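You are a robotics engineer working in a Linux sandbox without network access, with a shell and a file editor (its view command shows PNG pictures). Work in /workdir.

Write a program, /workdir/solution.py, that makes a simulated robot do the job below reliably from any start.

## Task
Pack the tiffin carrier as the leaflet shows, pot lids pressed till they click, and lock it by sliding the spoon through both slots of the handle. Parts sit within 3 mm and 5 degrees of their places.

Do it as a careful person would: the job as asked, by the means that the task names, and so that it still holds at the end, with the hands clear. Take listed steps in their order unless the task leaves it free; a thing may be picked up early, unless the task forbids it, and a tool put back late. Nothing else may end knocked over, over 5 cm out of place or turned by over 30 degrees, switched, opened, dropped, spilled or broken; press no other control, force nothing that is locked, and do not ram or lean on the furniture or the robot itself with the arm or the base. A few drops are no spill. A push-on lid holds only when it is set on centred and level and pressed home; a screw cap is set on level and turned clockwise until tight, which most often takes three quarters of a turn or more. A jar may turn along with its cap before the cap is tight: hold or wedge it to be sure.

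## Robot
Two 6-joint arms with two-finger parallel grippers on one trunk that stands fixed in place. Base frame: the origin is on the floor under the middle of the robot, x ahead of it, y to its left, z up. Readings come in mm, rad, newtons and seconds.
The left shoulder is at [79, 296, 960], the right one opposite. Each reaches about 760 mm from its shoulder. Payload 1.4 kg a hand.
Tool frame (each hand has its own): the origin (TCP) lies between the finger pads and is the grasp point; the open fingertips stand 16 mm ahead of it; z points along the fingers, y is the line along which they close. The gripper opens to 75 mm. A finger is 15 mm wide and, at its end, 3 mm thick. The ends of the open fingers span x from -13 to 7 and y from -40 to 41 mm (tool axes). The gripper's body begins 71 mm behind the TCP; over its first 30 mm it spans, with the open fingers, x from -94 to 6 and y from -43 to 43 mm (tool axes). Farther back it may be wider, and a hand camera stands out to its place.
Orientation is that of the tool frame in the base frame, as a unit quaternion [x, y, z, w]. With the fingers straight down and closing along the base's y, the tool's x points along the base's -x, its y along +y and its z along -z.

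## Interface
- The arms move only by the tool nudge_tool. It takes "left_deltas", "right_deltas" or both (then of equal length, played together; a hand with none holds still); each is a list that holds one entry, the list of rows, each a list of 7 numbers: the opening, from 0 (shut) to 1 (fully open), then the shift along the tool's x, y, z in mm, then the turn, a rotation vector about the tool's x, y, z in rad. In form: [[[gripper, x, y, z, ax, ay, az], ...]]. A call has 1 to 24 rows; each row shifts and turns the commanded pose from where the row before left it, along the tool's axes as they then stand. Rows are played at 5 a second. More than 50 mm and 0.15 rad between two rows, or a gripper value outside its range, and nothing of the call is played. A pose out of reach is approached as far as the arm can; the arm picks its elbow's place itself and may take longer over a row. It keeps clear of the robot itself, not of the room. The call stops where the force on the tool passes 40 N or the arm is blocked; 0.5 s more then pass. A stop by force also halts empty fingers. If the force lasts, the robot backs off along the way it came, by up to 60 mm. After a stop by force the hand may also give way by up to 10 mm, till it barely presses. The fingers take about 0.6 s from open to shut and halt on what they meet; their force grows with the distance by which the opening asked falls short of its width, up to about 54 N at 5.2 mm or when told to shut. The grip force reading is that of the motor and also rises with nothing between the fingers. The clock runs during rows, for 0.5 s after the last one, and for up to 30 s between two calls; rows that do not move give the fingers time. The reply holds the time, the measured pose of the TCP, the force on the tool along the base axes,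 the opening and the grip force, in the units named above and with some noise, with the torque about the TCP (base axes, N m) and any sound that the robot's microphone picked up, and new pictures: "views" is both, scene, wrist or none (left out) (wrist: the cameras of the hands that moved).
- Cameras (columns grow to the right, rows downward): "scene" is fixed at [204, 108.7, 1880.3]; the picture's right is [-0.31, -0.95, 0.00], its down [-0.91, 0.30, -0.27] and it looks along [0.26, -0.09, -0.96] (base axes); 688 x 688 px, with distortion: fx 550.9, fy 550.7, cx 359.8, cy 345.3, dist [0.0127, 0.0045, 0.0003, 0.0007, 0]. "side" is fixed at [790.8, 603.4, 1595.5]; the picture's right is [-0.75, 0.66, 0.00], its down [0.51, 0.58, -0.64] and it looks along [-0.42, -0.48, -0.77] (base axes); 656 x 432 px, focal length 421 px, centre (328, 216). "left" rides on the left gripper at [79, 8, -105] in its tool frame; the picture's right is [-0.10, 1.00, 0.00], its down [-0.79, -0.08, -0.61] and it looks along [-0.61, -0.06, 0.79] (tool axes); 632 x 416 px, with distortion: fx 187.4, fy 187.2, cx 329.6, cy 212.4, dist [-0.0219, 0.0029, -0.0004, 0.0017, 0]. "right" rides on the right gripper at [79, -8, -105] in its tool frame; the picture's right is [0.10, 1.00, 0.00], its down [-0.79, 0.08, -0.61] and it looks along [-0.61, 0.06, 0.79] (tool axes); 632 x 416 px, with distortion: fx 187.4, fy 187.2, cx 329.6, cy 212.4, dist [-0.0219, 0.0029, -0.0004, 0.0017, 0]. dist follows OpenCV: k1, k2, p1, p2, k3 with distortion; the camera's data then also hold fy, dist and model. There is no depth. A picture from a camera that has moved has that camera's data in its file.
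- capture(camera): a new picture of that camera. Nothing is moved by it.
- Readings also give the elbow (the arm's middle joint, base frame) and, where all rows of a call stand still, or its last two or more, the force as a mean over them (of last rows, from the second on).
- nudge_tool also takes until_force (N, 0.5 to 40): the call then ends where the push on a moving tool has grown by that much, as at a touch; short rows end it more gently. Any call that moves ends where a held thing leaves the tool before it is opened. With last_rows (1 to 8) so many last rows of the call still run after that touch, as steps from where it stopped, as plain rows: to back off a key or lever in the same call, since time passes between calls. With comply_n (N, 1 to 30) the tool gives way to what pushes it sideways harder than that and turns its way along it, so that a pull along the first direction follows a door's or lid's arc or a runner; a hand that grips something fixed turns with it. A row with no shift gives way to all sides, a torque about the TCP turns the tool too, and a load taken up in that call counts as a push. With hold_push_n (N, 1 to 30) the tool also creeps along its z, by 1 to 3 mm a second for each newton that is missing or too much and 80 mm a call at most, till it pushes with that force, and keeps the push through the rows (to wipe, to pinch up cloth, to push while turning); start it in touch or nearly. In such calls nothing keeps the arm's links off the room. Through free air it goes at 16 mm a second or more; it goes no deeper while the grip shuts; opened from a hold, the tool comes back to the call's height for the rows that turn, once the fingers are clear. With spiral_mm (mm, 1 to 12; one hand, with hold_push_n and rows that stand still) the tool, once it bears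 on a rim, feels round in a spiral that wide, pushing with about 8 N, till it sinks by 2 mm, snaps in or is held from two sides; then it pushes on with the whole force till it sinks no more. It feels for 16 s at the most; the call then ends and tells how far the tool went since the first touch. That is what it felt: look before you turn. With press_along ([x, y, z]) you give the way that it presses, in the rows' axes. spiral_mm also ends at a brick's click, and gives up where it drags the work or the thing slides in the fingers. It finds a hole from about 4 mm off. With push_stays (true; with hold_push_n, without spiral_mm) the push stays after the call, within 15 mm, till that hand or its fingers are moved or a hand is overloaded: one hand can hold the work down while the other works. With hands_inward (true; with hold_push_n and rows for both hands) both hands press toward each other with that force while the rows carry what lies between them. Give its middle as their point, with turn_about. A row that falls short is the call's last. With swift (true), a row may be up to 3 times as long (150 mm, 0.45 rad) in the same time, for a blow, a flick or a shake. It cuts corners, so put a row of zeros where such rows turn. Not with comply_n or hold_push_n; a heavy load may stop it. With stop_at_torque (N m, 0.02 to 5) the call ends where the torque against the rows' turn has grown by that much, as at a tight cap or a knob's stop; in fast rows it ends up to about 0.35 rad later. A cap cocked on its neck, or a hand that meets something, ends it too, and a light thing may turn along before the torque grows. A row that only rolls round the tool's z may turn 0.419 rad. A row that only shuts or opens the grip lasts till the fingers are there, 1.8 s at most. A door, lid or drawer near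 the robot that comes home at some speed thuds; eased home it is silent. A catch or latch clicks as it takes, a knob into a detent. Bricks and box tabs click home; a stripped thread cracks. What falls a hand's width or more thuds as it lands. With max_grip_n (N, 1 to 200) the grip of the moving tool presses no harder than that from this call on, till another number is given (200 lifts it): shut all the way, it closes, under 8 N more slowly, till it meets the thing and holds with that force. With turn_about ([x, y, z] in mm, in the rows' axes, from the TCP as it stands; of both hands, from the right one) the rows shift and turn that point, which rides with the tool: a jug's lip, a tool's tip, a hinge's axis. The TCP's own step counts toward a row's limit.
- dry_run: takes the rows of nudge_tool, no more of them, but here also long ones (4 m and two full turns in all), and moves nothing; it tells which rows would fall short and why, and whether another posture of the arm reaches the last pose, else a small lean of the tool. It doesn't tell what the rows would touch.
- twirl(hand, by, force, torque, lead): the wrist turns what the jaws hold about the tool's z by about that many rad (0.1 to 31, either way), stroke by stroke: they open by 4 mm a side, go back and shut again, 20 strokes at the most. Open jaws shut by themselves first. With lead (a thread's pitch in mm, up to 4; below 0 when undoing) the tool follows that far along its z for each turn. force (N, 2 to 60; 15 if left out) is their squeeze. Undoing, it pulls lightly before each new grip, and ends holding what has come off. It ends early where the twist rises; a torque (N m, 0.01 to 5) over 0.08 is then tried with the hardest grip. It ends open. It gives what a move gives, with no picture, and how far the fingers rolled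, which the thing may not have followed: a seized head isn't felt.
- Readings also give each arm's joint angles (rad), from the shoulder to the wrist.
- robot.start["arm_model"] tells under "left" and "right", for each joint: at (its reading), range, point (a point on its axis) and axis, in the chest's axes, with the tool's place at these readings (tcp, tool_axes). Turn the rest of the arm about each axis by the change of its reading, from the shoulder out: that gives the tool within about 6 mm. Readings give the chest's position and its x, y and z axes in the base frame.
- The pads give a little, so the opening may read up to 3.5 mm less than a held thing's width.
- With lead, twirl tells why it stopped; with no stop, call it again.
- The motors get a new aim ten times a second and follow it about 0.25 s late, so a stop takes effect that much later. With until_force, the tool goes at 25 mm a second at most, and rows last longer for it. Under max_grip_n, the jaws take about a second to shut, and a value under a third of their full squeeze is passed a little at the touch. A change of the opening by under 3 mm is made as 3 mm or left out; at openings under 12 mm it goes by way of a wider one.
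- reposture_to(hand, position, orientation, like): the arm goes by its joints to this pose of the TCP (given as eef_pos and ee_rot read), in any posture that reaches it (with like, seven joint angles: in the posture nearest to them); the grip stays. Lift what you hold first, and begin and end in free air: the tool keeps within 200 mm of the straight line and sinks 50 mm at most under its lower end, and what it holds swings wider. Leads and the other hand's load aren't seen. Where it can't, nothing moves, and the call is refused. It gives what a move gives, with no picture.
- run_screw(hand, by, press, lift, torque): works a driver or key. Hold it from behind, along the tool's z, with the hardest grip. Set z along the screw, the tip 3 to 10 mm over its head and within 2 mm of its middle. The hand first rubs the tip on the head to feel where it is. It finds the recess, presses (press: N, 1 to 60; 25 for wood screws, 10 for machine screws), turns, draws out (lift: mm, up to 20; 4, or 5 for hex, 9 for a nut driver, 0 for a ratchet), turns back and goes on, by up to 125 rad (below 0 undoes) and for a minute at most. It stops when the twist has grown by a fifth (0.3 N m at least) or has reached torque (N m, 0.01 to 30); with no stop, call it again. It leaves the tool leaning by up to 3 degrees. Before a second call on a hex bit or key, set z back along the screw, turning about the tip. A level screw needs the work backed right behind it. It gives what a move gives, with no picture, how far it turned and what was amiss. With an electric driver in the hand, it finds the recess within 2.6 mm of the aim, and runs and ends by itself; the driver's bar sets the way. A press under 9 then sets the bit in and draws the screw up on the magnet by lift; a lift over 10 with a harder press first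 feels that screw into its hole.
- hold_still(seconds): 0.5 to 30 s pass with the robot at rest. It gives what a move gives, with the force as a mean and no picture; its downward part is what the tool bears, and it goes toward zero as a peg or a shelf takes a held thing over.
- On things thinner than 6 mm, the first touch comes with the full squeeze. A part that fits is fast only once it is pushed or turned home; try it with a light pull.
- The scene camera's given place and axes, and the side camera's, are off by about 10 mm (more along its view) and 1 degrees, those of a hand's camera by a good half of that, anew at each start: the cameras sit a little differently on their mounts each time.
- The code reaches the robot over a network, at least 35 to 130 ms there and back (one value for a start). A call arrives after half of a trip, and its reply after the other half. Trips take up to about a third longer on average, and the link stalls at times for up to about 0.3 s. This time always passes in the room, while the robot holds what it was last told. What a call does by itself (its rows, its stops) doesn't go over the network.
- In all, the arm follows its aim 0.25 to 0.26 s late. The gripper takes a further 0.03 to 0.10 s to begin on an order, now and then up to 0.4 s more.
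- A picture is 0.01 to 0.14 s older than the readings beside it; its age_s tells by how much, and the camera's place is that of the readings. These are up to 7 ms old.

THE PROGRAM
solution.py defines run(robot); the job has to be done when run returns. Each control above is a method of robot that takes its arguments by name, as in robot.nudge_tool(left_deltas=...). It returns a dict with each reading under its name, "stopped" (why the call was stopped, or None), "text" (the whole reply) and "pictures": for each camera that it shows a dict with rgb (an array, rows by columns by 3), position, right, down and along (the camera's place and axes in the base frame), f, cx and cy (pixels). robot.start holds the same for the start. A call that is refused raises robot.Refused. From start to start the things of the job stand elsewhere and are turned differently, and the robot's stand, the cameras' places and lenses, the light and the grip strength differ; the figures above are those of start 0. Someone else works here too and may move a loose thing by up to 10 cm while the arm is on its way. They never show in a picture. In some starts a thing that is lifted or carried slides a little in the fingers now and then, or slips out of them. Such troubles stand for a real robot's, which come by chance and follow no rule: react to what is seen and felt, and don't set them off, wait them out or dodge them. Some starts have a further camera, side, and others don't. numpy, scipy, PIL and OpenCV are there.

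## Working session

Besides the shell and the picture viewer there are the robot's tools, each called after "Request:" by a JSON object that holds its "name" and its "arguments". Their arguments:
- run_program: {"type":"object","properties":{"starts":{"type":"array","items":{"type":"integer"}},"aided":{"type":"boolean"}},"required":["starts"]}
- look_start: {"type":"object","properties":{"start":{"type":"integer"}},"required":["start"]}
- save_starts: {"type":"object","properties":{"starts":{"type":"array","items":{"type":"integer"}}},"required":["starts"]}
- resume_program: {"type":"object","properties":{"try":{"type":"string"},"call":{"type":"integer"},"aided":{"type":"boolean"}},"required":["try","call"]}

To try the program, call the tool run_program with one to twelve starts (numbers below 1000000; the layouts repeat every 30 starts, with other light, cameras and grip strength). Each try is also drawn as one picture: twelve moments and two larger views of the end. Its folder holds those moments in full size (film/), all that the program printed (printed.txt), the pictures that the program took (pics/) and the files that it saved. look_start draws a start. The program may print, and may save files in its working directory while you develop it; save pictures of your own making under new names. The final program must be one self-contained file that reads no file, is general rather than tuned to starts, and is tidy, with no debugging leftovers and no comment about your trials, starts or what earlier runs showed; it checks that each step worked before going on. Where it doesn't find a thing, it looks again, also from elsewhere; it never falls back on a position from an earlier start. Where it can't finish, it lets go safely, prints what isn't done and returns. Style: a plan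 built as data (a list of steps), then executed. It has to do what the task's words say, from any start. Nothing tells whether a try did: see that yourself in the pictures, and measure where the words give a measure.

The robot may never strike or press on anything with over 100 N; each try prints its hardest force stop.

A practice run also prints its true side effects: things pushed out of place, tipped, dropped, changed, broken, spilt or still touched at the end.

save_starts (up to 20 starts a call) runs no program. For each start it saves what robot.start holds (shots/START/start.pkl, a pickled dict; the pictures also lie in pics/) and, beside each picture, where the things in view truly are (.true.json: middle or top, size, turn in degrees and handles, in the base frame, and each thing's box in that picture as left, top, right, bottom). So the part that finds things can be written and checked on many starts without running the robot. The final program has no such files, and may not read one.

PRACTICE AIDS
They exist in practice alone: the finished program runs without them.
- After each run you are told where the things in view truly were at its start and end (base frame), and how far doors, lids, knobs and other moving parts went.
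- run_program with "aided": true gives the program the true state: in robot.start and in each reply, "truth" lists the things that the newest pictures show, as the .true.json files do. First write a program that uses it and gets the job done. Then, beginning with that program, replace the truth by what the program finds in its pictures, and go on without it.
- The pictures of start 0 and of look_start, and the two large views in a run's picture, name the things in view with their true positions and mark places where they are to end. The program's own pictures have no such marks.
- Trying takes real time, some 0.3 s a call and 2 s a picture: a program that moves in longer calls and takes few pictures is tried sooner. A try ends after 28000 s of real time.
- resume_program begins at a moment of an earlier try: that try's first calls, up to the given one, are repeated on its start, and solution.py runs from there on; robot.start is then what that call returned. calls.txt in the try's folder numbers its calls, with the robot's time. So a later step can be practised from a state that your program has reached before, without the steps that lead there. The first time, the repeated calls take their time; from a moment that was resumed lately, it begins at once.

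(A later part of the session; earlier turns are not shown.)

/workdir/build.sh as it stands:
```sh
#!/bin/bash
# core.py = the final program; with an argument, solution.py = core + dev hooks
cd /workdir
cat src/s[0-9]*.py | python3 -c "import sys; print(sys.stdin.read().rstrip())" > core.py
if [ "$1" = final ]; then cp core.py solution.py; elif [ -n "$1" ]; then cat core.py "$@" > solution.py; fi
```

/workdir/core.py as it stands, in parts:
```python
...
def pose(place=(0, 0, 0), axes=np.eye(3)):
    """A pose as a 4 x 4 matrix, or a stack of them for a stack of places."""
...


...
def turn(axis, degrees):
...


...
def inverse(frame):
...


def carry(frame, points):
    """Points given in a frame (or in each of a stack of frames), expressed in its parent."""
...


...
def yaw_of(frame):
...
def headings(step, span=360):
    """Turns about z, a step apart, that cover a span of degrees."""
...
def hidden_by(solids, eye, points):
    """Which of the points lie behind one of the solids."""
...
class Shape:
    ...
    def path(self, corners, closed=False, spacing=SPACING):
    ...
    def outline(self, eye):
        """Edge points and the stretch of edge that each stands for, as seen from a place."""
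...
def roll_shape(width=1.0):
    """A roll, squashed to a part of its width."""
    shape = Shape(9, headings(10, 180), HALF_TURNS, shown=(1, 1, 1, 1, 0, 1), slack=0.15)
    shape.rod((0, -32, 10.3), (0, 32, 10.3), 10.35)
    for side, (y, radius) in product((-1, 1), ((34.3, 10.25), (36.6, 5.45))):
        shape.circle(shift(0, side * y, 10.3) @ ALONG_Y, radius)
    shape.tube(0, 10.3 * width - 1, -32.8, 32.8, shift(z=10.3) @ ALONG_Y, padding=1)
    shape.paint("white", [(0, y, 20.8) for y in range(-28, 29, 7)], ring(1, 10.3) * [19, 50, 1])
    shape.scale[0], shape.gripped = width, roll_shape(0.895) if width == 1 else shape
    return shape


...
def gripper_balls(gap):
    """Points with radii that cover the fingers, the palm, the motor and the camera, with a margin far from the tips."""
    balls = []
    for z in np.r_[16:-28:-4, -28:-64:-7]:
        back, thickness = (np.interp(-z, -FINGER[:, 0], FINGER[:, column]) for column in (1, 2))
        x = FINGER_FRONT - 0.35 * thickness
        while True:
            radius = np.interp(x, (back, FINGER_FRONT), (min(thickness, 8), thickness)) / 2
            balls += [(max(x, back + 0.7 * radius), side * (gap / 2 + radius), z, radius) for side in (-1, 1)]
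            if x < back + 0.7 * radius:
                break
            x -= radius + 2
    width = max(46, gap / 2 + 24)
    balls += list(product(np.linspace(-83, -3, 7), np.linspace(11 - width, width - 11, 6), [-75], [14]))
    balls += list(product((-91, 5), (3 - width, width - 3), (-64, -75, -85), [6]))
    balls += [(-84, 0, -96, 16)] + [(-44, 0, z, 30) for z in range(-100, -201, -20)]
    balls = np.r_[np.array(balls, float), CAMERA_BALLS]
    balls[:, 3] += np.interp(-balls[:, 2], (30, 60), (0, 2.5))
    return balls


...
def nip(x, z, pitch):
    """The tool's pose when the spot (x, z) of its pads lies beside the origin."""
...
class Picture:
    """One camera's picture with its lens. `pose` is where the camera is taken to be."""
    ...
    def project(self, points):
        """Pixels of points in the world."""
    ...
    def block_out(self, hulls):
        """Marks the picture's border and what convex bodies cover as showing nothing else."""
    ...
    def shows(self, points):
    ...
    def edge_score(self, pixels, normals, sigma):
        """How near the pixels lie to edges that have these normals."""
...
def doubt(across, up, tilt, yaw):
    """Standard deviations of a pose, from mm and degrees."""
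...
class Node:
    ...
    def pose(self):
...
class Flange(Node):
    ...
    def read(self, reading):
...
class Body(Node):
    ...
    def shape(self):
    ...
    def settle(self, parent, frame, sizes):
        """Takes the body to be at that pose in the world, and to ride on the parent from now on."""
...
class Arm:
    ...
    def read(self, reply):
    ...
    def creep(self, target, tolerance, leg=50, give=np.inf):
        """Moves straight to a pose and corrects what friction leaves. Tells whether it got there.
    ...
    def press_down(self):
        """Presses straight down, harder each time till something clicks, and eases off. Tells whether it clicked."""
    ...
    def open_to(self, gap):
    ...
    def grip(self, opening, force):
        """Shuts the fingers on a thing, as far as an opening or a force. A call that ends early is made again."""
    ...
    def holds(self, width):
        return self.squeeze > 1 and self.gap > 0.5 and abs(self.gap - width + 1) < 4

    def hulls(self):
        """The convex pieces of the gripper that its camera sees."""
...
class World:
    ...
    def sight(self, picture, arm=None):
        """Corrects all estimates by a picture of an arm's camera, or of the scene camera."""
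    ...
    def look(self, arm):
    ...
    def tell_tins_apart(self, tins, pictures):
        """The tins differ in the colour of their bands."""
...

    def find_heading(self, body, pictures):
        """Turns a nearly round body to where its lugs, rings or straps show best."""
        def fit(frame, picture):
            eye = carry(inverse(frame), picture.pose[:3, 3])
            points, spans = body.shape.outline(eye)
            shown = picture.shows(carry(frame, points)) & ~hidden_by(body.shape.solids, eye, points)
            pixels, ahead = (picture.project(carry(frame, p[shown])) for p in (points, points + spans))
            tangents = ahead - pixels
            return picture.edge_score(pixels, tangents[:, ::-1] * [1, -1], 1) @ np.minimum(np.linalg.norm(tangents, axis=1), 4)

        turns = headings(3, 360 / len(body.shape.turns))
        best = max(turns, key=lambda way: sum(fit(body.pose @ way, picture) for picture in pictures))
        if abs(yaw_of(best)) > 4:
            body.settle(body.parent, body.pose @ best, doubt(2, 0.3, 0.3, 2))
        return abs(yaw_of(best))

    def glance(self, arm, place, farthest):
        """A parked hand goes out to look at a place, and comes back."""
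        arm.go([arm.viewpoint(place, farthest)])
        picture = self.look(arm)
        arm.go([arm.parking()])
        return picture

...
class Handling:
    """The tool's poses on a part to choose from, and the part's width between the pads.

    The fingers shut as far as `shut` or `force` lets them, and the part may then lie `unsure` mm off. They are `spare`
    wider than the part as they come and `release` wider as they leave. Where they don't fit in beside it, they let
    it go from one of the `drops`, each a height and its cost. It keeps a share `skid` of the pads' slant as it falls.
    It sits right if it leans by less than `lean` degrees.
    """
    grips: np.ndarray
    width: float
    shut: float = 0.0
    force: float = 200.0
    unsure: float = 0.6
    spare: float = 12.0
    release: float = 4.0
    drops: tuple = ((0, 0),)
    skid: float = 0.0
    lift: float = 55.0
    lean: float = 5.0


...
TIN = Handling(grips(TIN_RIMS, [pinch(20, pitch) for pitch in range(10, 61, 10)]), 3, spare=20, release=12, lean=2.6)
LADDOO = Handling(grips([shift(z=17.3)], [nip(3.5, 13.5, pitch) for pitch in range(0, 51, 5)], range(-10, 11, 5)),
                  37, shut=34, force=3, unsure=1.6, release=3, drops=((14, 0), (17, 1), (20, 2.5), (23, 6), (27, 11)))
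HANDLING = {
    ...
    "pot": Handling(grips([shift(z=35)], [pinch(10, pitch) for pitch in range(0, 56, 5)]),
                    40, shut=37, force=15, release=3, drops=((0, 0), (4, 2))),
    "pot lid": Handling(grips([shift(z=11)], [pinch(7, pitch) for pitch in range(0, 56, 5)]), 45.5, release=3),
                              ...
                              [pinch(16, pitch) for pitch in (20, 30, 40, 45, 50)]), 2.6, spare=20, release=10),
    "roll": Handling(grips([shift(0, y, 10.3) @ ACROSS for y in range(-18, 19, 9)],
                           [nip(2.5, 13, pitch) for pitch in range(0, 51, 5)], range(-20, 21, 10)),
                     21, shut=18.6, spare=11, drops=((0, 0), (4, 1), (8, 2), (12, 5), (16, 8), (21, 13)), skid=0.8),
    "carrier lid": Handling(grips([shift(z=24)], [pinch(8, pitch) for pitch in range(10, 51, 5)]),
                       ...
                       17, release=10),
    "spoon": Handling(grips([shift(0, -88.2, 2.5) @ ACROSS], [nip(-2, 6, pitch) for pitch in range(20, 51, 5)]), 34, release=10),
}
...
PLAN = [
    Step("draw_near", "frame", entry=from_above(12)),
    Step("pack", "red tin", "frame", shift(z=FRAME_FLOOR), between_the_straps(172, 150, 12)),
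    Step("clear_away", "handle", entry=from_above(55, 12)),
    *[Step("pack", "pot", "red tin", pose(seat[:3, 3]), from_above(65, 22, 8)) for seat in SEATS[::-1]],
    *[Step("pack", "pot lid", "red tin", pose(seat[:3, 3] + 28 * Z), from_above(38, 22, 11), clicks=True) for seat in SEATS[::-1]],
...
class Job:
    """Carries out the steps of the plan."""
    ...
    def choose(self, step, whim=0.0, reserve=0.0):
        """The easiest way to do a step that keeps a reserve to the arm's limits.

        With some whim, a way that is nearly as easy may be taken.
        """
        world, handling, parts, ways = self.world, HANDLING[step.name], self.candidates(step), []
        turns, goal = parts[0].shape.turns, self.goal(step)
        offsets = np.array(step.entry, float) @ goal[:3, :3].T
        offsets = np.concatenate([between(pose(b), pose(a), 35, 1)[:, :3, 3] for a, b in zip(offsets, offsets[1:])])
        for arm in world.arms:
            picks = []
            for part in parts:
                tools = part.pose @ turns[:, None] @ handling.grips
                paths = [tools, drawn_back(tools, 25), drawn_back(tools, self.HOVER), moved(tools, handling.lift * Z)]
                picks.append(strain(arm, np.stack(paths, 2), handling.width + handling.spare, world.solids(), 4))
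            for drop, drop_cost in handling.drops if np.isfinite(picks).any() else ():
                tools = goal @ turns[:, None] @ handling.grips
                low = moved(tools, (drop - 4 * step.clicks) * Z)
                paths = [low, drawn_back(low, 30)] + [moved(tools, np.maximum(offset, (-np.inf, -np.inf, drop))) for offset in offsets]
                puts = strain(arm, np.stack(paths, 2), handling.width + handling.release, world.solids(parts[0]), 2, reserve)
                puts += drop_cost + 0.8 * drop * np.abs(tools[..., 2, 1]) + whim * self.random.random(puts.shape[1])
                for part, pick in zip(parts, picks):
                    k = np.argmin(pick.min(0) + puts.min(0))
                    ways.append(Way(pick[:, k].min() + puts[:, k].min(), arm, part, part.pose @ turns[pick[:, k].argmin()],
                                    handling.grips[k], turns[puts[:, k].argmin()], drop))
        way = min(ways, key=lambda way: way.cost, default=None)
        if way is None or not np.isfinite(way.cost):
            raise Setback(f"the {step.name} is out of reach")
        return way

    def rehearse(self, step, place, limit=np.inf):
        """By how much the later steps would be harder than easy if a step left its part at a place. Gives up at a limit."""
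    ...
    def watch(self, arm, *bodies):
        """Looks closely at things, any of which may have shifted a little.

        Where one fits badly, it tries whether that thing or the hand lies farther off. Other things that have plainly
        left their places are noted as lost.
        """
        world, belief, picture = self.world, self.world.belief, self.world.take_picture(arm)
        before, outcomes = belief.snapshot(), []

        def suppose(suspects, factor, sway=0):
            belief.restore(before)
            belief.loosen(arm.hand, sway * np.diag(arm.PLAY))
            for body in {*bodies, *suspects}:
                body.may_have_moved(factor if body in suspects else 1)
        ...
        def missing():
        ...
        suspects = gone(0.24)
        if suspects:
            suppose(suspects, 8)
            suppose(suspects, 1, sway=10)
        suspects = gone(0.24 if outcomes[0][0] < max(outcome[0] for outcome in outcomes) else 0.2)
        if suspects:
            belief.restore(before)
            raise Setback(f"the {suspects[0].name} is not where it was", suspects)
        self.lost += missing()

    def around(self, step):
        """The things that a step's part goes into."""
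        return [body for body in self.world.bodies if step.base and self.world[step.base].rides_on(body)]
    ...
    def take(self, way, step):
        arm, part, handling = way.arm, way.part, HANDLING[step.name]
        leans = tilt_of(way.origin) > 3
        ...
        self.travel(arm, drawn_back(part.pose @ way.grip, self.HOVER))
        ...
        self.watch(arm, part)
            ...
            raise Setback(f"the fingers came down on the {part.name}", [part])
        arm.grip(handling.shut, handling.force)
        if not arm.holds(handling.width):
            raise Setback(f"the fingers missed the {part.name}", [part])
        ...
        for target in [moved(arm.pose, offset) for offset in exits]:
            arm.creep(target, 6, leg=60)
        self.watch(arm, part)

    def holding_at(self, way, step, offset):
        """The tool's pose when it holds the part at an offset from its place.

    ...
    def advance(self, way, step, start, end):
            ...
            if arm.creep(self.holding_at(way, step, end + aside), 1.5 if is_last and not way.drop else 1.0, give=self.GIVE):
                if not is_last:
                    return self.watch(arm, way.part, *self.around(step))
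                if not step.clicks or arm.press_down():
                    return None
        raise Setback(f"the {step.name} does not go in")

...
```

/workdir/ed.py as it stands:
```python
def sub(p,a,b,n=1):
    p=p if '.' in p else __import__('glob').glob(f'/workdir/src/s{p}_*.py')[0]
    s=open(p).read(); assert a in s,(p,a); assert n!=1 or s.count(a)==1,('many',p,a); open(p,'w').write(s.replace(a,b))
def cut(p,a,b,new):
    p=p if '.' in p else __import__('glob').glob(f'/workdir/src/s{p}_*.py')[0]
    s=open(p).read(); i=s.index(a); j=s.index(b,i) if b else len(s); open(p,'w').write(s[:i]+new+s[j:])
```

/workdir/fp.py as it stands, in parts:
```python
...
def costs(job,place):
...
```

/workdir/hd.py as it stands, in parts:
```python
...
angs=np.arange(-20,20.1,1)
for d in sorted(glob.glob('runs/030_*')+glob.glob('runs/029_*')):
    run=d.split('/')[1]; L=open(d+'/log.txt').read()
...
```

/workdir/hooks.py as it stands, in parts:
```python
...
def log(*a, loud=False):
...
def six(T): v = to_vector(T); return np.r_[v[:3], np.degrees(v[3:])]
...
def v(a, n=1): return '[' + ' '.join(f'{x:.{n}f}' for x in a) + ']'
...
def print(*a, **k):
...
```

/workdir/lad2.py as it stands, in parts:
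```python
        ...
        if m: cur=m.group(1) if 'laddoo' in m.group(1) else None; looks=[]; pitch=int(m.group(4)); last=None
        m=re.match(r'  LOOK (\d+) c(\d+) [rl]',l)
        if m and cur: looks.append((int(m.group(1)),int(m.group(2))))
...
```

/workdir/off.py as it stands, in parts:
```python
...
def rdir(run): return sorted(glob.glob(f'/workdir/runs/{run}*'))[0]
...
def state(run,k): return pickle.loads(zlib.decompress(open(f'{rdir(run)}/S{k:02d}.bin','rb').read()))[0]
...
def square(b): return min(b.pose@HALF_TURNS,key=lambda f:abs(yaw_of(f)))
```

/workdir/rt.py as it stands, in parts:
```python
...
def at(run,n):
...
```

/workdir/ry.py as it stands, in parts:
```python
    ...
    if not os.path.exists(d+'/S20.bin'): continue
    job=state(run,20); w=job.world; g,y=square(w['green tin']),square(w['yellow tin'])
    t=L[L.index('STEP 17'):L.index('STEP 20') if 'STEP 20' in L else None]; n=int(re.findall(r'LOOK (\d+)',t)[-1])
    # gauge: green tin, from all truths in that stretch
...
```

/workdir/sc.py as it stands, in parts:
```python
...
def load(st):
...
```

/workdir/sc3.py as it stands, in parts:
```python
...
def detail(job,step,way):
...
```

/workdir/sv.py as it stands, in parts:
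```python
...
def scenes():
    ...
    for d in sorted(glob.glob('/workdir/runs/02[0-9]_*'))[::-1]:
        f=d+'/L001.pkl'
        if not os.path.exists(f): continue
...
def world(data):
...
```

```bash
cd /workdir && export OMP_NUM_THREADS=1; cp -r src src_old8; (python3 fp.py "180,-16,0" 030_start103:1 030_start92:1 > /dev/null 2>&1 &) ; cat > e40.py <<'E'
from ed import *
sub('2','''    balls += list(product((-91, 5), (3 - width, width - 3), (-64, -75, -85), [6]))
''','''    balls += list(product((-91, 5), (3 - width, width - 3), (-64, -75, -85), [6]))
    balls += list(product(range(-89, 4, 9), (5 - width, width - 5), [-61], [5]))
''')
sub('2','roll_shape(0.895)','roll_shape(0.92)')
sub('7','self.squeeze > 1 and','self.squeeze > 0.7 and')
cut('7','    def find_heading','    def glance','''    def find_heading(self, body, pictures, margin=0):
        """Turns a nearly round body to where its lugs, rings or straps show better by a margin. Tells whether it did."""
        def fit(frame, picture):
            eye = carry(inverse(frame), picture.pose[:3, 3])
            points, spans = body.shape.points[body.shape.plain:], body.shape.spans[body.shape.plain:]
            shown = picture.shows(carry(frame, points)) & ~hidden_by(body.shape.solids, eye, points)
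            pixels, ahead = (picture.project(carry(frame, p[shown])) for p in (points, points + spans))
            tangents = ahead - pixels
            return picture.edge_score(pixels, tangents[:, ::-1] * [1, -1], 1) @ np.minimum(np.linalg.norm(tangents, axis=1), 4)

        turns = headings(1.5, 40.5 if body.in_hand else 360 / len(body.shape.turns))
        fits = np.array([sum(fit(body.pose @ way, picture) for picture in pictures) for way in (*turns, np.eye(4))])
        best = turns[fits[:-1].argmax()]
        turned = abs(yaw_of(best)) > 3.5 and fits.max() > fits[-1] + margin
        if turned:
            body.settle(body.parent, body.pose @ best, doubt(2, 0.3, 0.3, 2))
        return turned

''')
sub('9','''    The fingers shut as far as `shut` or `force` lets them, and the part may then lie `unsure` mm off. They are `spare`
    wider than the part as they come and `release` wider as they leave. Where they don't fit in beside it, they let
    it go from one of the `drops`, each a height and its cost. It keeps a share `skid` of the pads' slant as it falls.
    It sits right if it leans by less than `lean` degrees.
''','''    The fingers close in through the openings of `shut`, to the last one as far as `force` lets them, and the part may
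    then lie `unsure` mm off. They are `spare` wider than the part as they come and `release` wider as they leave.
    Where they don't fit in beside it, they let it go from one of the `drops`, each a height and its cost. It keeps a
    share `skid` of the pads' slant as it falls; `slant` is what that slant costs. It sits right if it leans by less
    than `lean` degrees.
''')
sub('9','shut: float = 0.0','shut: tuple = (0,)')
sub('9','''    skid: float = 0.0
''','''    skid: float = 0.0
    slant: float = 0.0
''')
sub('9','shut=34,','shut=(34,),'); sub('9','shut=37,','shut=(37,),')
sub('9','''21, shut=18.6, spare=11, drops=((0, 0), (4, 1), (8, 2), (12, 5), (16, 8), (21, 13)), skid=0.8),''',
'''21, shut=(25.6, 19.55), force=1.5, spare=11, skid=0.8, slant=25,
                     drops=((0, 0), (4, 0.5), (8, 1), (12, 2), (16, 3), (21, 5), (26, 9))),''')
sub('9','range(-18, 19, 9)','range(-12, 13, 6)')
sub('9','range(0, 51, 5)], range(-20, 21, 10)),','range(0, 51, 5)], (-20, -10, -5, 0, 5, 10, 20)),')
sub('9','''[nip(-2, 6, pitch) for pitch in range(20, 51, 5)]), 34, release=10),''','''[nip(-2, 6, pitch) for pitch in range(10, 51, 5)], (-10, 0, 10)),
                      34, release=10, slant=120),''')
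sub('9','drop_cost + 0.8 * drop * np.abs','drop_cost + (handling.slant + 0.8 * drop) * np.abs')
sub('9','''        arm.grip(handling.shut, handling.force)
''','''        for opening in handling.shut[:-1]:
            arm.open_to(opening)
        arm.grip(handling.shut[-1], handling.force)
''')
sub('9','''            arm.creep(target, 6, leg=60)
        self.watch(arm, part)
''','''            arm.creep(target, 6, leg=60)
        picture = self.watch(arm, part)
        if handling is TIN and self.world.find_heading(part, [picture], margin=80):
            self.watch(arm, part)
''')
sub('9','''        self.lost += missing()
''','''        self.lost += missing()
        picture.pose = arm.camera.pose
        return picture
''')
sub('9','''                if not is_last:
                    return self.watch(arm, way.part, *self.around(step))
                if not step.clicks or arm.press_down():
                    return None
''','''                if not is_last:
                    self.watch(arm, way.part, *self.around(step))
                if not (is_last and step.clicks) or arm.press_down():
                    return
''')
sub('9','''        left their places are noted as lost.
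''','''        left their places are noted as lost. Returns the picture.
''')
E
python3 e40.py && ./build.sh && cat > cs.py <<'E'
# cs.py run:step ... : the ways of all later steps
from sc3 import *
for a in sys.argv[1:]:
    run,k=a.split(':'); job=state(run,int(k)); w=job.world; ch=Job.choose; out=[]; t=time.time()
    def c(j,step,whim=0,reserve=0):
        try: way=ch(j,step,0,0)
        except Setback: out.append(f'{step.name[:2]}--'); raise
        if step.name.split()[-1] in('laddoo','roll','spoon','divider') or way.cost>10: out.append(detail(j,step,way).split('>')[1].join([f'{step.name[:2]} {way.arm.side[0]}{way.cost:.0f}/{way.drop}','']))
        return way
    Job.choose=c; job.rehearse(PLAN[int(k)-1] if int(k)!=3 else PLAN[2],w[PLAN[int(k)-1].name].local); Job.choose=ch
    print(a,v(six(job.frame.pose)),'%.0fs'%(time.time()-t)); print('  '+' | '.join(out))
E
(python3 cs.py 030_start103:3 030_start92:3 030_start98:3 > c1.txt &  python3 cs.py 030_start93:3 030_start63:3 029_start61:3 > c2.txt; wait); cat c1.txt c2.txt
```

```text
 REHEARSE [467.7 234.0 759.0 -0.1 -0.0 179.5] 17.1 cpu 19
030_start103:3 [551.2 -96.1 759.5 0.2 0.1 162.5] 28s
  po r16/0 h63 p10 r-0 r15 c-0.3 | po r10/0 h53 p5 r-0 r6 c3.5 | po r10/0 h58 p35 r-0 r40 c0.8 | di r16/0 h28 p50 r0 r60 c0.8 | or r9/17 h63 p40 r-5 r39 c2.0 | or r14/20 h-27 p40 r-10 r27 c1.3 | wh r7/20 h-17 p35 r-0 r20 c4.3 | wh r7/17 h-17 p35 r-0 r41 c2.7 | ro r11/12 h73 p40 r-5 r20 c3.9 | ro r5/8 h73 p35 r0 r22 c5.3 | ro r7/12 h73 p30 r0 r24 c3.5 | sp r2/0 h73 p25 r0 r22 c12.3
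 REHEARSE [359.0 -35.3 758.9 -0.2 0.1 -0.1] 17.7 cpu 45
030_start92:3 [481.8 -37.2 758.9 0.2 0.3 4.8] 36s
  di r13/0 h50 p50 r0 r58 c0.8 | or r9/17 h85 p40 r-5 r44 c2.1 | or r8/20 h95 p10 r0 r19 c2.6 | wh r5/17 h5 p25 r0 r27 c3.2 | wh r6/17 h5 p25 r0 r55 c2.7 | ro r9/8 h95 p35 r-5 r22 c3.8 | ro r5/8 h95 p30 r0 r25 c6.1 | ro r6/12 h95 p25 r0 r32 c3.6 | sp r25/0 h95 p15 r-10 r28 c5.7
 REHEARSE [430.3 391.5 758.9 -0.0 0.1 180.0] 4.1 cpu 65
030_start98:3 [510.7 25.5 759.0 -0.1 0.1 -16.4] 20s
  po l10/0 h-91 p35 r0 r28 c0.8 | po r10/0 h59 p35 r-0 r40 c0.8 | di r12/0 h29 p50 r-0 r57 c0.8 | or r9/17 h64 p40 r-5 r39 c2.0 | or r12/20 h104 p5 r-10 r17 c1.9 | wh r8/20 h-16 p40 r-0 r18 c3.8 | wh r6/17 h-16 p35 r-0 r27 c2.7 | ro r9/8 h74 p35 r-5 r19 c3.8 | ro r5/8 h74 p35 r0 r25 c6.1 | ro r7/12 h74 p30 r0 r24 c3.5 | sp r2/0 h74 p25 r0 r32 c12.3
 REHEARSE [490.6 390.9 758.9 0.0 -0.0 -178.9] 52.0 cpu 11
030_start93:3 [571.5 22.7 759.1 -0.3 -0.2 -14.8] 16s
  po l15/0 h-85 p35 r0 r12 c0.3 | po r12/0 h50 p45 r-0 r32 c1.0 | di r12/0 h30 p50 r-0 r28 c0.8 | or r11/20 h65 p45 r-5 r17 c2.9 | or r20/23 h-15 p50 r-10 r16 c2.1 | wh r14/20 h-5 p50 r-0 r18 c1.9 | wh r12/17 h-5 p35 r5 r19 c1.0 | ro r28/8 h75 p40 r-20 r18 c3.1 | ro r12/8 h75 p45 r-5 r15 c4.5 | ro r17/21 h75 p40 r-5 r17 c2.3 | sp r3/0 h75 p40 r-0 r21 c19.8
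 REHEARSE [463.8 394.8 759.0 -0.1 0.0 178.0] 56.2 cpu 21
030_start63:3 [544.9 31.3 759.0 0.1 0.7 -14.8] 16s
  po l14/0 h-90 p35 r0 r9 c0.8 | po r11/0 h55 p40 r-0 r23 c1.2 | di r14/0 h30 p50 r0 r28 c0.8 | or r11/20 h65 p45 r-4 r17 c3.3 | or r21/23 h-15 p49 r-10 r15 c2.3 | wh r16/20 h-5 p49 r0 r17 c1.7 | wh r11/17 h-5 p34 r5 r18 c1.2 | ro r28/8 h75 p40 r-19 r18 c3.1 | ro r13/8 h75 p45 r-4 r15 c4.5 | ro r17/21 h75 p40 r-4 r16 c2.1 | sp r5/0 h75 p40 r1 r21 c19.8
 REHEARSE [450.2 297.9 758.9 -0.0 0.1 179.9] 57.5 cpu 37
029_start61:3 [530.4 -44.9 759.1 0.3 0.1 164.4] 24s
  po l18/4 h-70 p40 r-0 r11 c0.6 | po r50/0 h70 p15 r-0 r13 c-3.1 | po r10/0 h60 p35 r-0 r32 c0.8 | di r12/0 h29 p50 r0 r52 c0.8 | or r9/17 h64 p40 r-5 r31 c2.0 | or r14/20 h-26 p40 r-10 r18 c1.3 | wh r7/20 h-16 p40 r-0 r20 c3.8 | wh r6/17 h-16 p35 r-0 r33 c2.7 | ro r12/8 h74 p40 r-10 r21 c4.2 | ro r6/8 h74 p40 r0 r20 c4.9 | ro r8/16 h74 p35 r0 r23 c4.0 | sp r3/0 h74 p30 r0 r21 c15.0
```

```bash
cd /workdir && export OMP_NUM_THREADS=1; cp core.py core_new.py; sed -i '/range(-89, 4, 9)/d' core.py; (python3 cs.py 030_start103:3  > c1.txt &  python3 cs.py 029_start61:3 > c2.txt; wait); cat c1.txt c2.txt; ./build.sh; grep -h "WAY pot " runs/029_start61/log.txt runs/030_start103/log.txt | cut -c1-150
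```

```text
 REHEARSE [467.7 234.0 759.0 -0.1 -0.0 179.5] 17.1 cpu 16
030_start103:3 [551.2 -96.1 759.5 0.2 0.1 162.5] 16s
  po r16/0 h63 p10 r-0 r15 c-0.3 | po r10/0 h53 p5 r-0 r6 c3.5 | po r10/0 h58 p35 r-0 r40 c0.8 | di r16/0 h28 p50 r0 r60 c0.8 | or r9/17 h63 p40 r-5 r39 c2.0 | or r14/20 h-27 p40 r-10 r27 c1.3 | wh r7/20 h-17 p35 r-0 r20 c4.3 | wh r7/17 h-17 p35 r-0 r41 c2.7 | ro r11/12 h73 p40 r-5 r20 c3.9 | ro r5/8 h73 p35 r0 r22 c5.3 | ro r7/12 h73 p30 r0 r24 c3.5 | sp r2/0 h73 p25 r0 r22 c12.3
 REHEARSE [450.2 297.9 758.9 -0.0 0.1 179.9] 57.5 cpu 14
029_start61:3 [530.4 -44.9 759.1 0.3 0.1 164.4] 14s
  po l18/4 h-70 p40 r-0 r11 c0.6 | po r50/0 h70 p15 r-0 r13 c-3.1 | po r10/0 h60 p35 r-0 r32 c0.8 | di r12/0 h29 p50 r0 r52 c0.8 | or r9/17 h64 p40 r-5 r31 c2.0 | or r14/20 h-26 p40 r-10 r18 c1.3 | wh r7/20 h-16 p40 r-0 r20 c3.8 | wh r6/17 h-16 p35 r-0 r33 c2.7 | ro r12/8 h74 p40 r-10 r21 c4.2 | ro r6/8 h74 p40 r0 r20 c4.9 | ro r8/16 h74 p35 r0 r23 c4.0 | sp r3/0 h74 p30 r0 r21 c15.0
 WAY pot left cost 19.4 drop 0 from [ 401.4 -209.2  758.9] pick h-50 p40 r0 put h-75 p40 r-0 grip [-5.4  0.  41.8]
 WAY pot left cost 19.4 drop 4 from [ 399.7 -209.4  759. ] pick h-50 p40 r0 put h-75 p40 r0 grip [-5.4  0.  41.8]
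 WAY pot left cost 22.4 drop 0 from [ 400.  -208.4  759. ] pick h-50 p40 r0 put h-75 p40 r0 grip [-5.4  0.  41.8]
 WAY pot left cost 20.8 drop 4 from [ 400.1 -209.7  759. ] pick h-50 p40 r0 put h-75 p40 r0 grip [-5.4  0.  41.8]
 WAY pot right cost 9.1 drop 0 from [ 401.9 -348.8  759. ] pick h60 p35 r-0 put h55 p35 r-0 grip [-5.1  0.  42.1]
 WAY pot right cost 3.3 drop 0 from [ 401.5 -279.8  758.9] pick h70 p35 r-0 put h-6 p35 r0 grip [-5.1  0.  42.1]
 WAY pot lid right cost 17.0 drop 0 from [ 472.  -349.2  758.9] pick h-20 p10 r0 put h64 p10 r-0 grip [-2.8  0.  21. ]
 WAY pot lid right cost 14.1 drop 0 from [ 471.7 -279.3  759. ] pick h-0 p10 r0 put h68 p10 r0 grip [-2.8  0.  21. ]
 WAY pot lid right cost 14.5 drop 0 from [ 471.5 -209.6  759.1] pick h10 p10 r-0 put h69 p10 r0 grip [-2.8  0.  21. ]
 WAY pot lid right cost 12.6 drop 0 from [ 472.2 -279.3  759. ] pick h-0 p5 r0 put h69 p5 r0 grip [-2.4  0.  20.5]
 WAY pot lid right cost 12.7 drop 0 from [ 473.1 -349.   759. ] pick h-80 p35 r0 put h59 p35 r0 grip [-5.9  0.  21.1]
 WAY pot lid right cost 3.8 drop 0 from [ 472.  -279.8  759.1] pick h70 p30 r-0 put h-0 p30 r0 grip [-5.3  0.  21.4]
 WAY pot right cost 15.6 drop 0 from [ 426.1 -345.8  758.9] pick h-5 p10 r0 put h63 p10 r-0 grip [-3.5  0.  42. ]
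 WAY pot right cost 8.7 drop 4 from [ 425.7 -275.8  759. ] pick h35 p35 r0 put h53 p35 r0 grip [-5.1  0.  42.1]
 WAY pot right cost 3.0 drop 0 from [ 426.8 -416.3  758.9] pick h50 p30 r-0 put h-12 p30 r0 grip [-4.7  0.  42.4]
 WAY pot lid right cost 9.5 drop 0 from [ 496.1 -275.6  758.9] pick h20 p5 r-0 put h58 p5 r-0 grip [-2.4  0.  20.5]
 WAY pot lid right cost 10.6 drop 0 from [ 496.8 -345.7  758.9] pick h-50 p35 r0 put h58 p35 r-0 grip [-5.9  0.  21.1]
 WAY pot lid right cost 4.1 drop 0 from [ 497.4 -415.8  759.1] pick h55 p30 r-0 put h-7 p30 r0 grip [-5.3  0.  21.4]
```

```bash
cd /workdir && export OMP_NUM_THREADS=1; cat > t2.py <<'E'
from rt import *
import re,time
w,arm=at('030_start92',13); d=rdir('030_start92'); z,data,_=pickle.load(open(f'{d}/L013.pkl','rb')); p=Picture(data); p.pose=arm.camera.pose; p.block_out(arm.hulls())
b=arm.load; y=yaw_of(b.pose); print(w.find_heading(b,[p],80),yaw_of(b.pose)-y); w.sight(p,arm); print(yaw_of(b.pose)-y,b.support)
for run in '030_start92 030_start103 030_start98 030_start93 030_start63 030_start90 030_start95 029_start61 029_start82'.split():
    L=open(rdir(run)+'/log.txt').read(); t=L[:L.index('REHEARSE')]; ns=[int(n) for n in re.findall(r'LOOK (\d+)',t)]; pics={}
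    for n in ns:
        _,a,p,_=look(run,n); pics[0 if a is None else n]=p
    w,_,_,_=look(run,ns[-1]); out=''; t0=time.time()
    for name in 'red tin','green tin','yellow tin','frame':
        b=w[name]; y=yaw_of(b.pose); r=w.find_heading(b,list(pics.values())); y1=yaw_of(b.pose); b.local=b.local@turn(Z,13); w.find_heading(b,list(pics.values())); out+=f' {name} {y:.0f} {r} {y1:.0f} {yaw_of(b.pose):.0f} |'
    print(run,len(pics),out,'%.0fs'%(time.time()-t0))
E
python3 t2.py
```

```text
True 6.749999999999999
6.7829171976752995 0.5319916474373427
030_start92 4  red tin 0 True -180 180 | green tin -0 False -0 -1 | yellow tin -0 False -0 1 | frame 0 False 0 -0 | 4s
030_start103 6  red tin 1 False 1 0 | green tin 1 False 1 0 | yellow tin 0 False 0 -2 | frame 1 False 1 0 | 7s
030_start98 4  red tin -0 False -0 -1 | green tin -0 False -0 -1 | yellow tin -0 False -0 1 | frame -0 False -0 -1 | 5s
030_start93 6  red tin -0 False -0 -1 | green tin -0 False -0 -1 | yellow tin 0 False 0 -0 | frame -0 False -0 -1 | 7s
030_start63 6  red tin 0 False 0 -0 | green tin 0 False 0 -0 | yellow tin 1 False 1 -10 | frame 0 False 0 -0 | 7s
030_start90 7  red tin 0 False 0 -0 | green tin 0 False 0 -0 | yellow tin 0 True -10 -11 | frame 0 False 0 -0 | 9s
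030_start95 6  red tin -0 False -0 2 | green tin -0 False -0 -1 | yellow tin -0 False -0 -1 | frame -1 False -1 -0 | 7s
029_start61 7  red tin -0 False -0 1 | green tin 0 False 0 -0 | yellow tin 0 False 0 1 | frame 0 False 0 -2 | 8s
029_start82 4  red tin 0 False 0 -0 | green tin -0 False -0 -1 | yellow tin -0 False -0 1 | frame -0 False -0 -1 | 5s
```

```bash
cd /workdir && export OMP_NUM_THREADS=1; cat > t2.py <<'E'
from rt import *
import re,time
def fit(body,frame, picture,old):
    eye = carry(inverse(frame), picture.pose[:3, 3])
    points, spans = body.shape.outline(eye) if old else (body.shape.points[body.shape.plain:], body.shape.spans[body.shape.plain:])
    shown = picture.shows(carry(frame, points)) & ~hidden_by(body.shape.solids, eye, points)
    pixels, ahead = (picture.project(carry(frame, p[shown])) for p in (points, points + spans))
    tangents = ahead - pixels
    return picture.edge_score(pixels, tangents[:, ::-1] * [1, -1], 1) @ np.minimum(np.linalg.norm(tangents, axis=1), 4)
for run,name in (('030_start90','yellow tin'),('030_start63','yellow tin'),('030_start103','yellow tin'),('030_start95','red tin'),('030_start95','green tin')):
    L=open(rdir(run)+'/log.txt').read(); t=L[:L.index('REHEARSE')]; ns=[int(n) for n in re.findall(r'LOOK (\d+)',t)]; pics={}
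    for n in ns:
        _,a,p,_=look(run,n); pics[0 if a is None else n]=p
    w,_,_,_=look(run,ns[-1]); b=w[name]; print(run,name,v(b.pose[:3,3]),b.support)
    for old in 0,1: print(v([sum(fit(b,b.pose@turn(Z,a),p,old) for p in pics.values()) for a in np.arange(-15,15.1,1.5)],0))
E
python3 t2.py
```

```text
030_start90 yellow tin [572.7 437.3 758.9] 0.33930283866733874
[87 104 111 113 102 79 79 87 99 103 112 101 72 41 20 10 4 4 9 6 5]
[1170 1187 1201 1214 1183 1170 1186 1155 1171 1197 1170 1156 1165 1116 1092 1088 1077 1059 1081 1081 1054]
030_start63 yellow tin [622.3 397.2 758.9] 0.5060940809769762
[60 61 58 59 57 55 53 50 47 48 56 62 58 52 37 24 14 7 1 -0 -3]
[618 621 616 620 617 615 615 611 605 608 614 622 618 610 602 586 565 567 559 552 553]
030_start103 yellow tin [631.2 238.3 759.0] 0.0
[-10 -12 -10 -6 -6 -5 -3 -3 9 9 9 7 7 5 4 4 4 3 2 1 0]
[63 62 58 66 66 65 71 70 79 83 82 78 80 78 76 76 77 73 76 74 71]
030_start95 red tin [568.4 298.1 759.0] 0.4052346817756242
[21 26 30 33 40 41 46 52 62 64 72 74 75 72 63 54 41 35 35 31 33]
[706 714 717 724 727 729 737 740 754 757 761 765 769 761 758 752 735 731 737 728 730]
030_start95 green tin [365.3 138.9 759.0] 0.4370191889412818
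[57 51 68 87 99 103 112 119 144 172 204 177 142 114 105 102 100 102 97 88 84]
[1440 1422 1465 1487 1469 1508 1506 1492 1550 1565 1587 1559 1543 1512 1483 1507 1499 1474 1496 1474 1449]
```

```bash
cd /workdir && export OMP_NUM_THREADS=1; cat > e41.py <<'E'
from ed import *
cut('7','        turns = headings(1.5,','        if turned:','''        turns = headings(1.5, 42 if body.in_hand else 360 / len(body.shape.turns))
        fits = np.array([sum(fit(body.pose @ way, picture) for picture in pictures) for way in turns])
        askew = np.abs(turns[:, 0, 1]) > 0.06
        best = turns[np.argmax(fits - askew * (0.15 * np.abs(fits) + margin))]
        turned = abs(yaw_of(best)) > 3.5
''')
E
python3 e41.py; ./build.sh; cat > t2.py <<'E'
from rt import *
import re,time
w,arm=at('030_start92',13); d=rdir('030_start92'); z,data,_=pickle.load(open(f'{d}/L013.pkl','rb')); p=Picture(data); p.pose=arm.camera.pose; p.block_out(arm.hulls())
b=arm.load; y=yaw_of(b.pose); print(w.find_heading(b,[p],80),yaw_of(b.pose)-y); w.sight(p,arm); print(yaw_of(b.pose)-y,b.support)
for run in '030_start92 030_start103 030_start98 030_start93 030_start63 030_start90 030_start95 029_start61 029_start82 029_start55 029_start65 029_start73 029_start78 029_start89'.split():
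    L=open(rdir(run)+'/log.txt').read(); t=L[:L.index('REHEARSE')]; ns=[int(n) for n in re.findall(r'LOOK (\d+)',t)]; pics={}
    for n in ns:
        _,a,p,_=look(run,n); pics[0 if a is None else n]=p
    w,_,_,_=look(run,ns[-1]); out=''; t0=time.time()
    for name in 'red tin','green tin','yellow tin','frame':
        b=w[name]; b.local=b.local@turn(Z,180*(name=='red tin')); y=yaw_of(b.pose); r=w.find_heading(b,list(pics.values())); y1=yaw_of(b.pose); out+=f' {name} {y:.0f} {r} {y1:.0f} |'
    print(run,len(pics),out,'%.0fs'%(time.time()-t0), 'old red %.0f'%yaw_of(state(run,1).world['red tin'].pose))
E
python3 t2.py; python3 mk.py "0-22"
```

```text
True 7.5
6.799879373165573 0.5330981220088268
030_start92 4  red tin -180 False -180 | green tin -0 False -0 | yellow tin -0 False -0 | frame 0 False 0 | 2s old red -0
030_start103 6  red tin -179 True 1 | green tin 1 False 1 | yellow tin 0 False 0 | frame 1 False 1 | 4s old red 1
030_start98 4  red tin 180 True -0 | green tin -0 False -0 | yellow tin -0 False -0 | frame -0 False -0 | 2s old red -0
030_start93 6  red tin 180 True -0 | green tin -0 False -0 | yellow tin 0 False 0 | frame -0 False -0 | 4s old red 0
030_start63 6  red tin -180 True 0 | green tin 0 False 0 | yellow tin 1 False 1 | frame 0 False 0 | 4s old red 0
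030_start90 7  red tin -180 True 0 | green tin 0 False 0 | yellow tin 0 False 0 | frame 0 False 0 | 4s old red 0
030_start95 6  red tin 180 True 3 | green tin -0 False -0 | yellow tin -0 False -0 | frame -1 False -1 | 4s old red -0
029_start61 7  red tin 180 True 1 | green tin 0 False 0 | yellow tin 0 False 0 | frame 0 False 0 | 4s old red -0
029_start82 4  red tin -180 True 0 | green tin -0 False -0 | yellow tin -0 False -0 | frame -0 False -0 | 2s old red 0
029_start55 2  red tin -180 False -180 | green tin 0 False 0 | yellow tin -1 False -1 | frame -0 False -0 | 1s old red 0
029_start65 4  red tin 179 False 179 | green tin -0 False -0 | yellow tin -0 False -0 | frame -0 False -0 | 2s old red -0
029_start73 4  red tin 179 True -1 | green tin -1 False -1 | yellow tin -1 True 29 | frame -1 False -1 | 2s old red -1
029_start78 2  red tin -179 True 1 | green tin 1 False 1 | yellow tin 0 False 0 | frame 1 False 1 | 1s old red 1
029_start89 2  red tin -180 False -180 | green tin 0 False 0 | yellow tin 0 False 0 | frame 1 False 1 | 1s old red 0
```

```bash
cd /workdir && export OMP_NUM_THREADS=1; sed -i "s/w,_,_,_=look(run,ns\[-1\]); out=''/w,_,_,_=look(run,ns[-1]); w.tell_tins_apart([b for b in w.bodies if b.name.endswith('tin')],list(pics.values())); out=''/" t2.py; python3 t2.py
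```

```text
True 7.5
6.799879373165573 0.5330981220088268
030_start92 4  red tin 180 True -0 | green tin 0 False 0 | yellow tin -0 False -0 | frame 0 False 0 | 2s old red -0
030_start103 6  red tin -179 True 1 | green tin 0 False 0 | yellow tin 1 False 1 | frame 1 False 1 | 4s old red 1
030_start98 4  red tin 180 True -0 | green tin -0 False -0 | yellow tin -0 False -0 | frame -0 False -0 | 2s old red -0
030_start93 6  red tin 180 True -0 | green tin 0 False 0 | yellow tin -0 False -0 | frame -0 False -0 | 4s old red 0
030_start63 6  red tin -180 True 0 | green tin 1 False 1 | yellow tin 0 False 0 | frame 0 False 0 | 3s old red 0
030_start90 7  red tin -180 True 0 | green tin 0 False 0 | yellow tin 0 False 0 | frame 0 False 0 | 4s old red 0
030_start95 6  red tin 180 False 180 | green tin -0 False -0 | yellow tin -0 False -0 | frame -1 False -1 | 4s old red -0
029_start61 7  red tin 180 True 1 | green tin 0 False 0 | yellow tin 0 False 0 | frame 0 False 0 | 4s old red -0
029_start82 4  red tin -180 True 0 | green tin -0 False -0 | yellow tin -0 False -0 | frame -0 False -0 | 2s old red 0
029_start55 2  red tin -180 True 0 | green tin -1 False -1 | yellow tin 0 False 0 | frame -0 False -0 | 1s old red 0
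029_start65 4  red tin 180 True -2 | green tin -0 False -0 | yellow tin -1 False -1 | frame -0 False -0 | 2s old red -0
029_start73 4  red tin 179 True -1 | green tin -1 True 29 | yellow tin -1 False -1 | frame -1 False -1 | 2s old red -1
029_start78 2  red tin -179 True 1 | green tin 1 False 1 | yellow tin 0 False 0 | frame 1 False 1 | 1s old red 1
029_start89 2  red tin -180 True 0 | green tin 0 False 0 | yellow tin 0 False 0 | frame 1 False 1 | 1s old red 0
```

```bash
cd /workdir && export OMP_NUM_THREADS=1; cat > t3.py <<'E'
from rt import *
import re,time
def fit(body,frame, picture):
    eye = carry(inverse(frame), picture.pose[:3, 3])
    points, spans = (body.shape.points[body.shape.plain:], body.shape.spans[body.shape.plain:])
    shown = picture.shows(carry(frame, points)) & ~hidden_by(body.shape.solids, eye, points)
    pixels, ahead = (picture.project(carry(frame, p[shown])) for p in (points, points + spans))
    tangents = ahead - pixels
    return picture.edge_score(pixels, tangents[:, ::-1] * [1, -1], 1) @ np.minimum(np.linalg.norm(tangents, axis=1), 4)
for d in sorted(glob.glob('runs/030_*')+glob.glob('runs/029_*')+glob.glob('runs/028_*')):
    run=d[5:]; L=open(d+'/log.txt').read()
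    if 'STEP 2 ' not in L or not os.path.exists(d+'/L001.pkl'): continue
    t=L[:L.index('REHEARSE')]; ns=[int(n) for n in re.findall(r'LOOK (\d+)',t)]; pics={}
    for n in ns:
        _,a,p,_=look(run,n); pics[0 if a is None else n]=p
    w,_,_,_=look(run,ns[-1]); w.tell_tins_apart([b for b in w.bodies if b.name.endswith('tin')],list(pics.values())); b=w['red tin']
    df=lambda b,p:max(fit(b,square(b)@turn(Z,a),p) for a in(-1.5,0,1.5))-max(fit(b,square(b)@turn(Z,180+a),p) for a in(-1.5,0,1.5))
    out=v([df(b,p) for p in pics.values()],0)+' at'+v(b.pose[:2,3],0)+' later'
    t=L[L.index('STEP 1 '):L.index('STEP 2 ')]; seen=set()
    for n,c in re.findall(r'LOOK (\d+) c(\d+)',t)[::-1]:
        if c in seen: continue
        seen.add(c); w,a,p,_=look(run,int(n)); out+=' %.0f'%df(w['red tin'],p)
    print(run,out)
E
python3 t3.py; grep -m2 "green tin" runs/029_start73/log.txt | cut -c1-100; grep "WAY green" runs/029_start73/log.txt; grep -A12 "WAY green" runs/029_start73/log.txt | grep -m2 "T\[" 
```

```text
028_start32 [32 43 -2] at[363 293] later 93 46 34 35 35 52 92
028_start33 [-1 73 -1 0] at[459 380] later -0 -0 0 -0 0 -0 -13
028_start34 [3 45 0 0] at[420 224] later -0 -0 0 0 -0 0 14
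028_start46 [75 32] at[412 290] later 19 0 -0 -0 -0 -0 14 26
029_start55 [57 51] at[475 302] later 0 0 0 -0 0 -0 -2 -13
029_start60 [101 87 -2] at[413 446] later -2 -0 -0 -0 -0 0 16 40
029_start61 [-3 53 1 2 3 2 -7] at[452 299] later 0 -0 0 -0 -0 0 9 10
029_start63 [-4 64 0 0] at[463 394] later 0 0 0 -0 0 -0 10 -5
029_start65 [-2 2 -5 24] at[397 328] later 0 -0 0 0 -0 0 -2
029_start68 [-0 113 3 0] at[423 414] later 95 39 33 37 37 22 78
029_start73 [-0 54 -5 0] at[471 252] later 0 0 -0 0 0 -0 14 19
029_start78 [46 36] at[395 284] later 65 33 24 23 29 36 108
029_start82 [11 118 0 0] at[383 394] later 103 53 48 54 62 50 83
029_start89 [64 51] at[463 333] later -0 0 0 0 -0 0 20 16
030_start103 [-4 44 0 0 0 0] at[471 234] later 0 0 -0 0 -0 -0 13
030_start63 [-2 67 0 0 0 0] at[463 394] later 12 -0 -0 -0 -0 0 9 22
030_start90 [-1 55 0 0 0 0 29] at[413 437] later 85 15 12 10 13 22 86 84
030_start92 [-3 53 0 1] at[369 310] later 57 0 0 -3 -2 2 40 -6
030_start93 [0 61 0 53 0 0] at[492 391] later -10 0 0 -0 0 0 20
030_start95 [-3 4 5 0 -6 -4] at[410 298] later 18 -0 -0 0 0 0 79 100
030_start98 [4 122 1 0] at[430 392] later -6 -0 0 -0 0 0 20 20
STEP 10 green tin call 273 real 1129 cpu 115 {'nud': (212, 864), 'cap': (61, 106)}
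 WAY green tin left cost 7.6 drop 0 from [631.1 253.1 758.9] pick h-61 p40 r0 put h-70 p40 r0 grip [
 WAY green tin left cost 7.6 drop 0 from [631.1 253.1 758.9] pick h-61 p40 r0 put h-70 p40 r0 grip [56.1 30.8 52.8]
 WAY green tin left cost 9.1 drop 0 from [686.4 266.7 759. ] pick h-51 p50 r0 put h-60 p50 r0 grip [48.4 41.9 51.6]
   c288 l4 t465.4 r4.3 [634.9 226.2 859.1] lag [2.9 -1.6 5.5] 1.3 F [1 0 -2] g3.8/54 T[686 255 832 y-97 t1]   
   c290 l16 t471.0 r13.4 [409.1 -82.1 987.5] lag [1.4 -2.9 1.6] 0.9 F [-2 3 -2] g3.8/54 T[466 -59 962 y-104 t0]   
```

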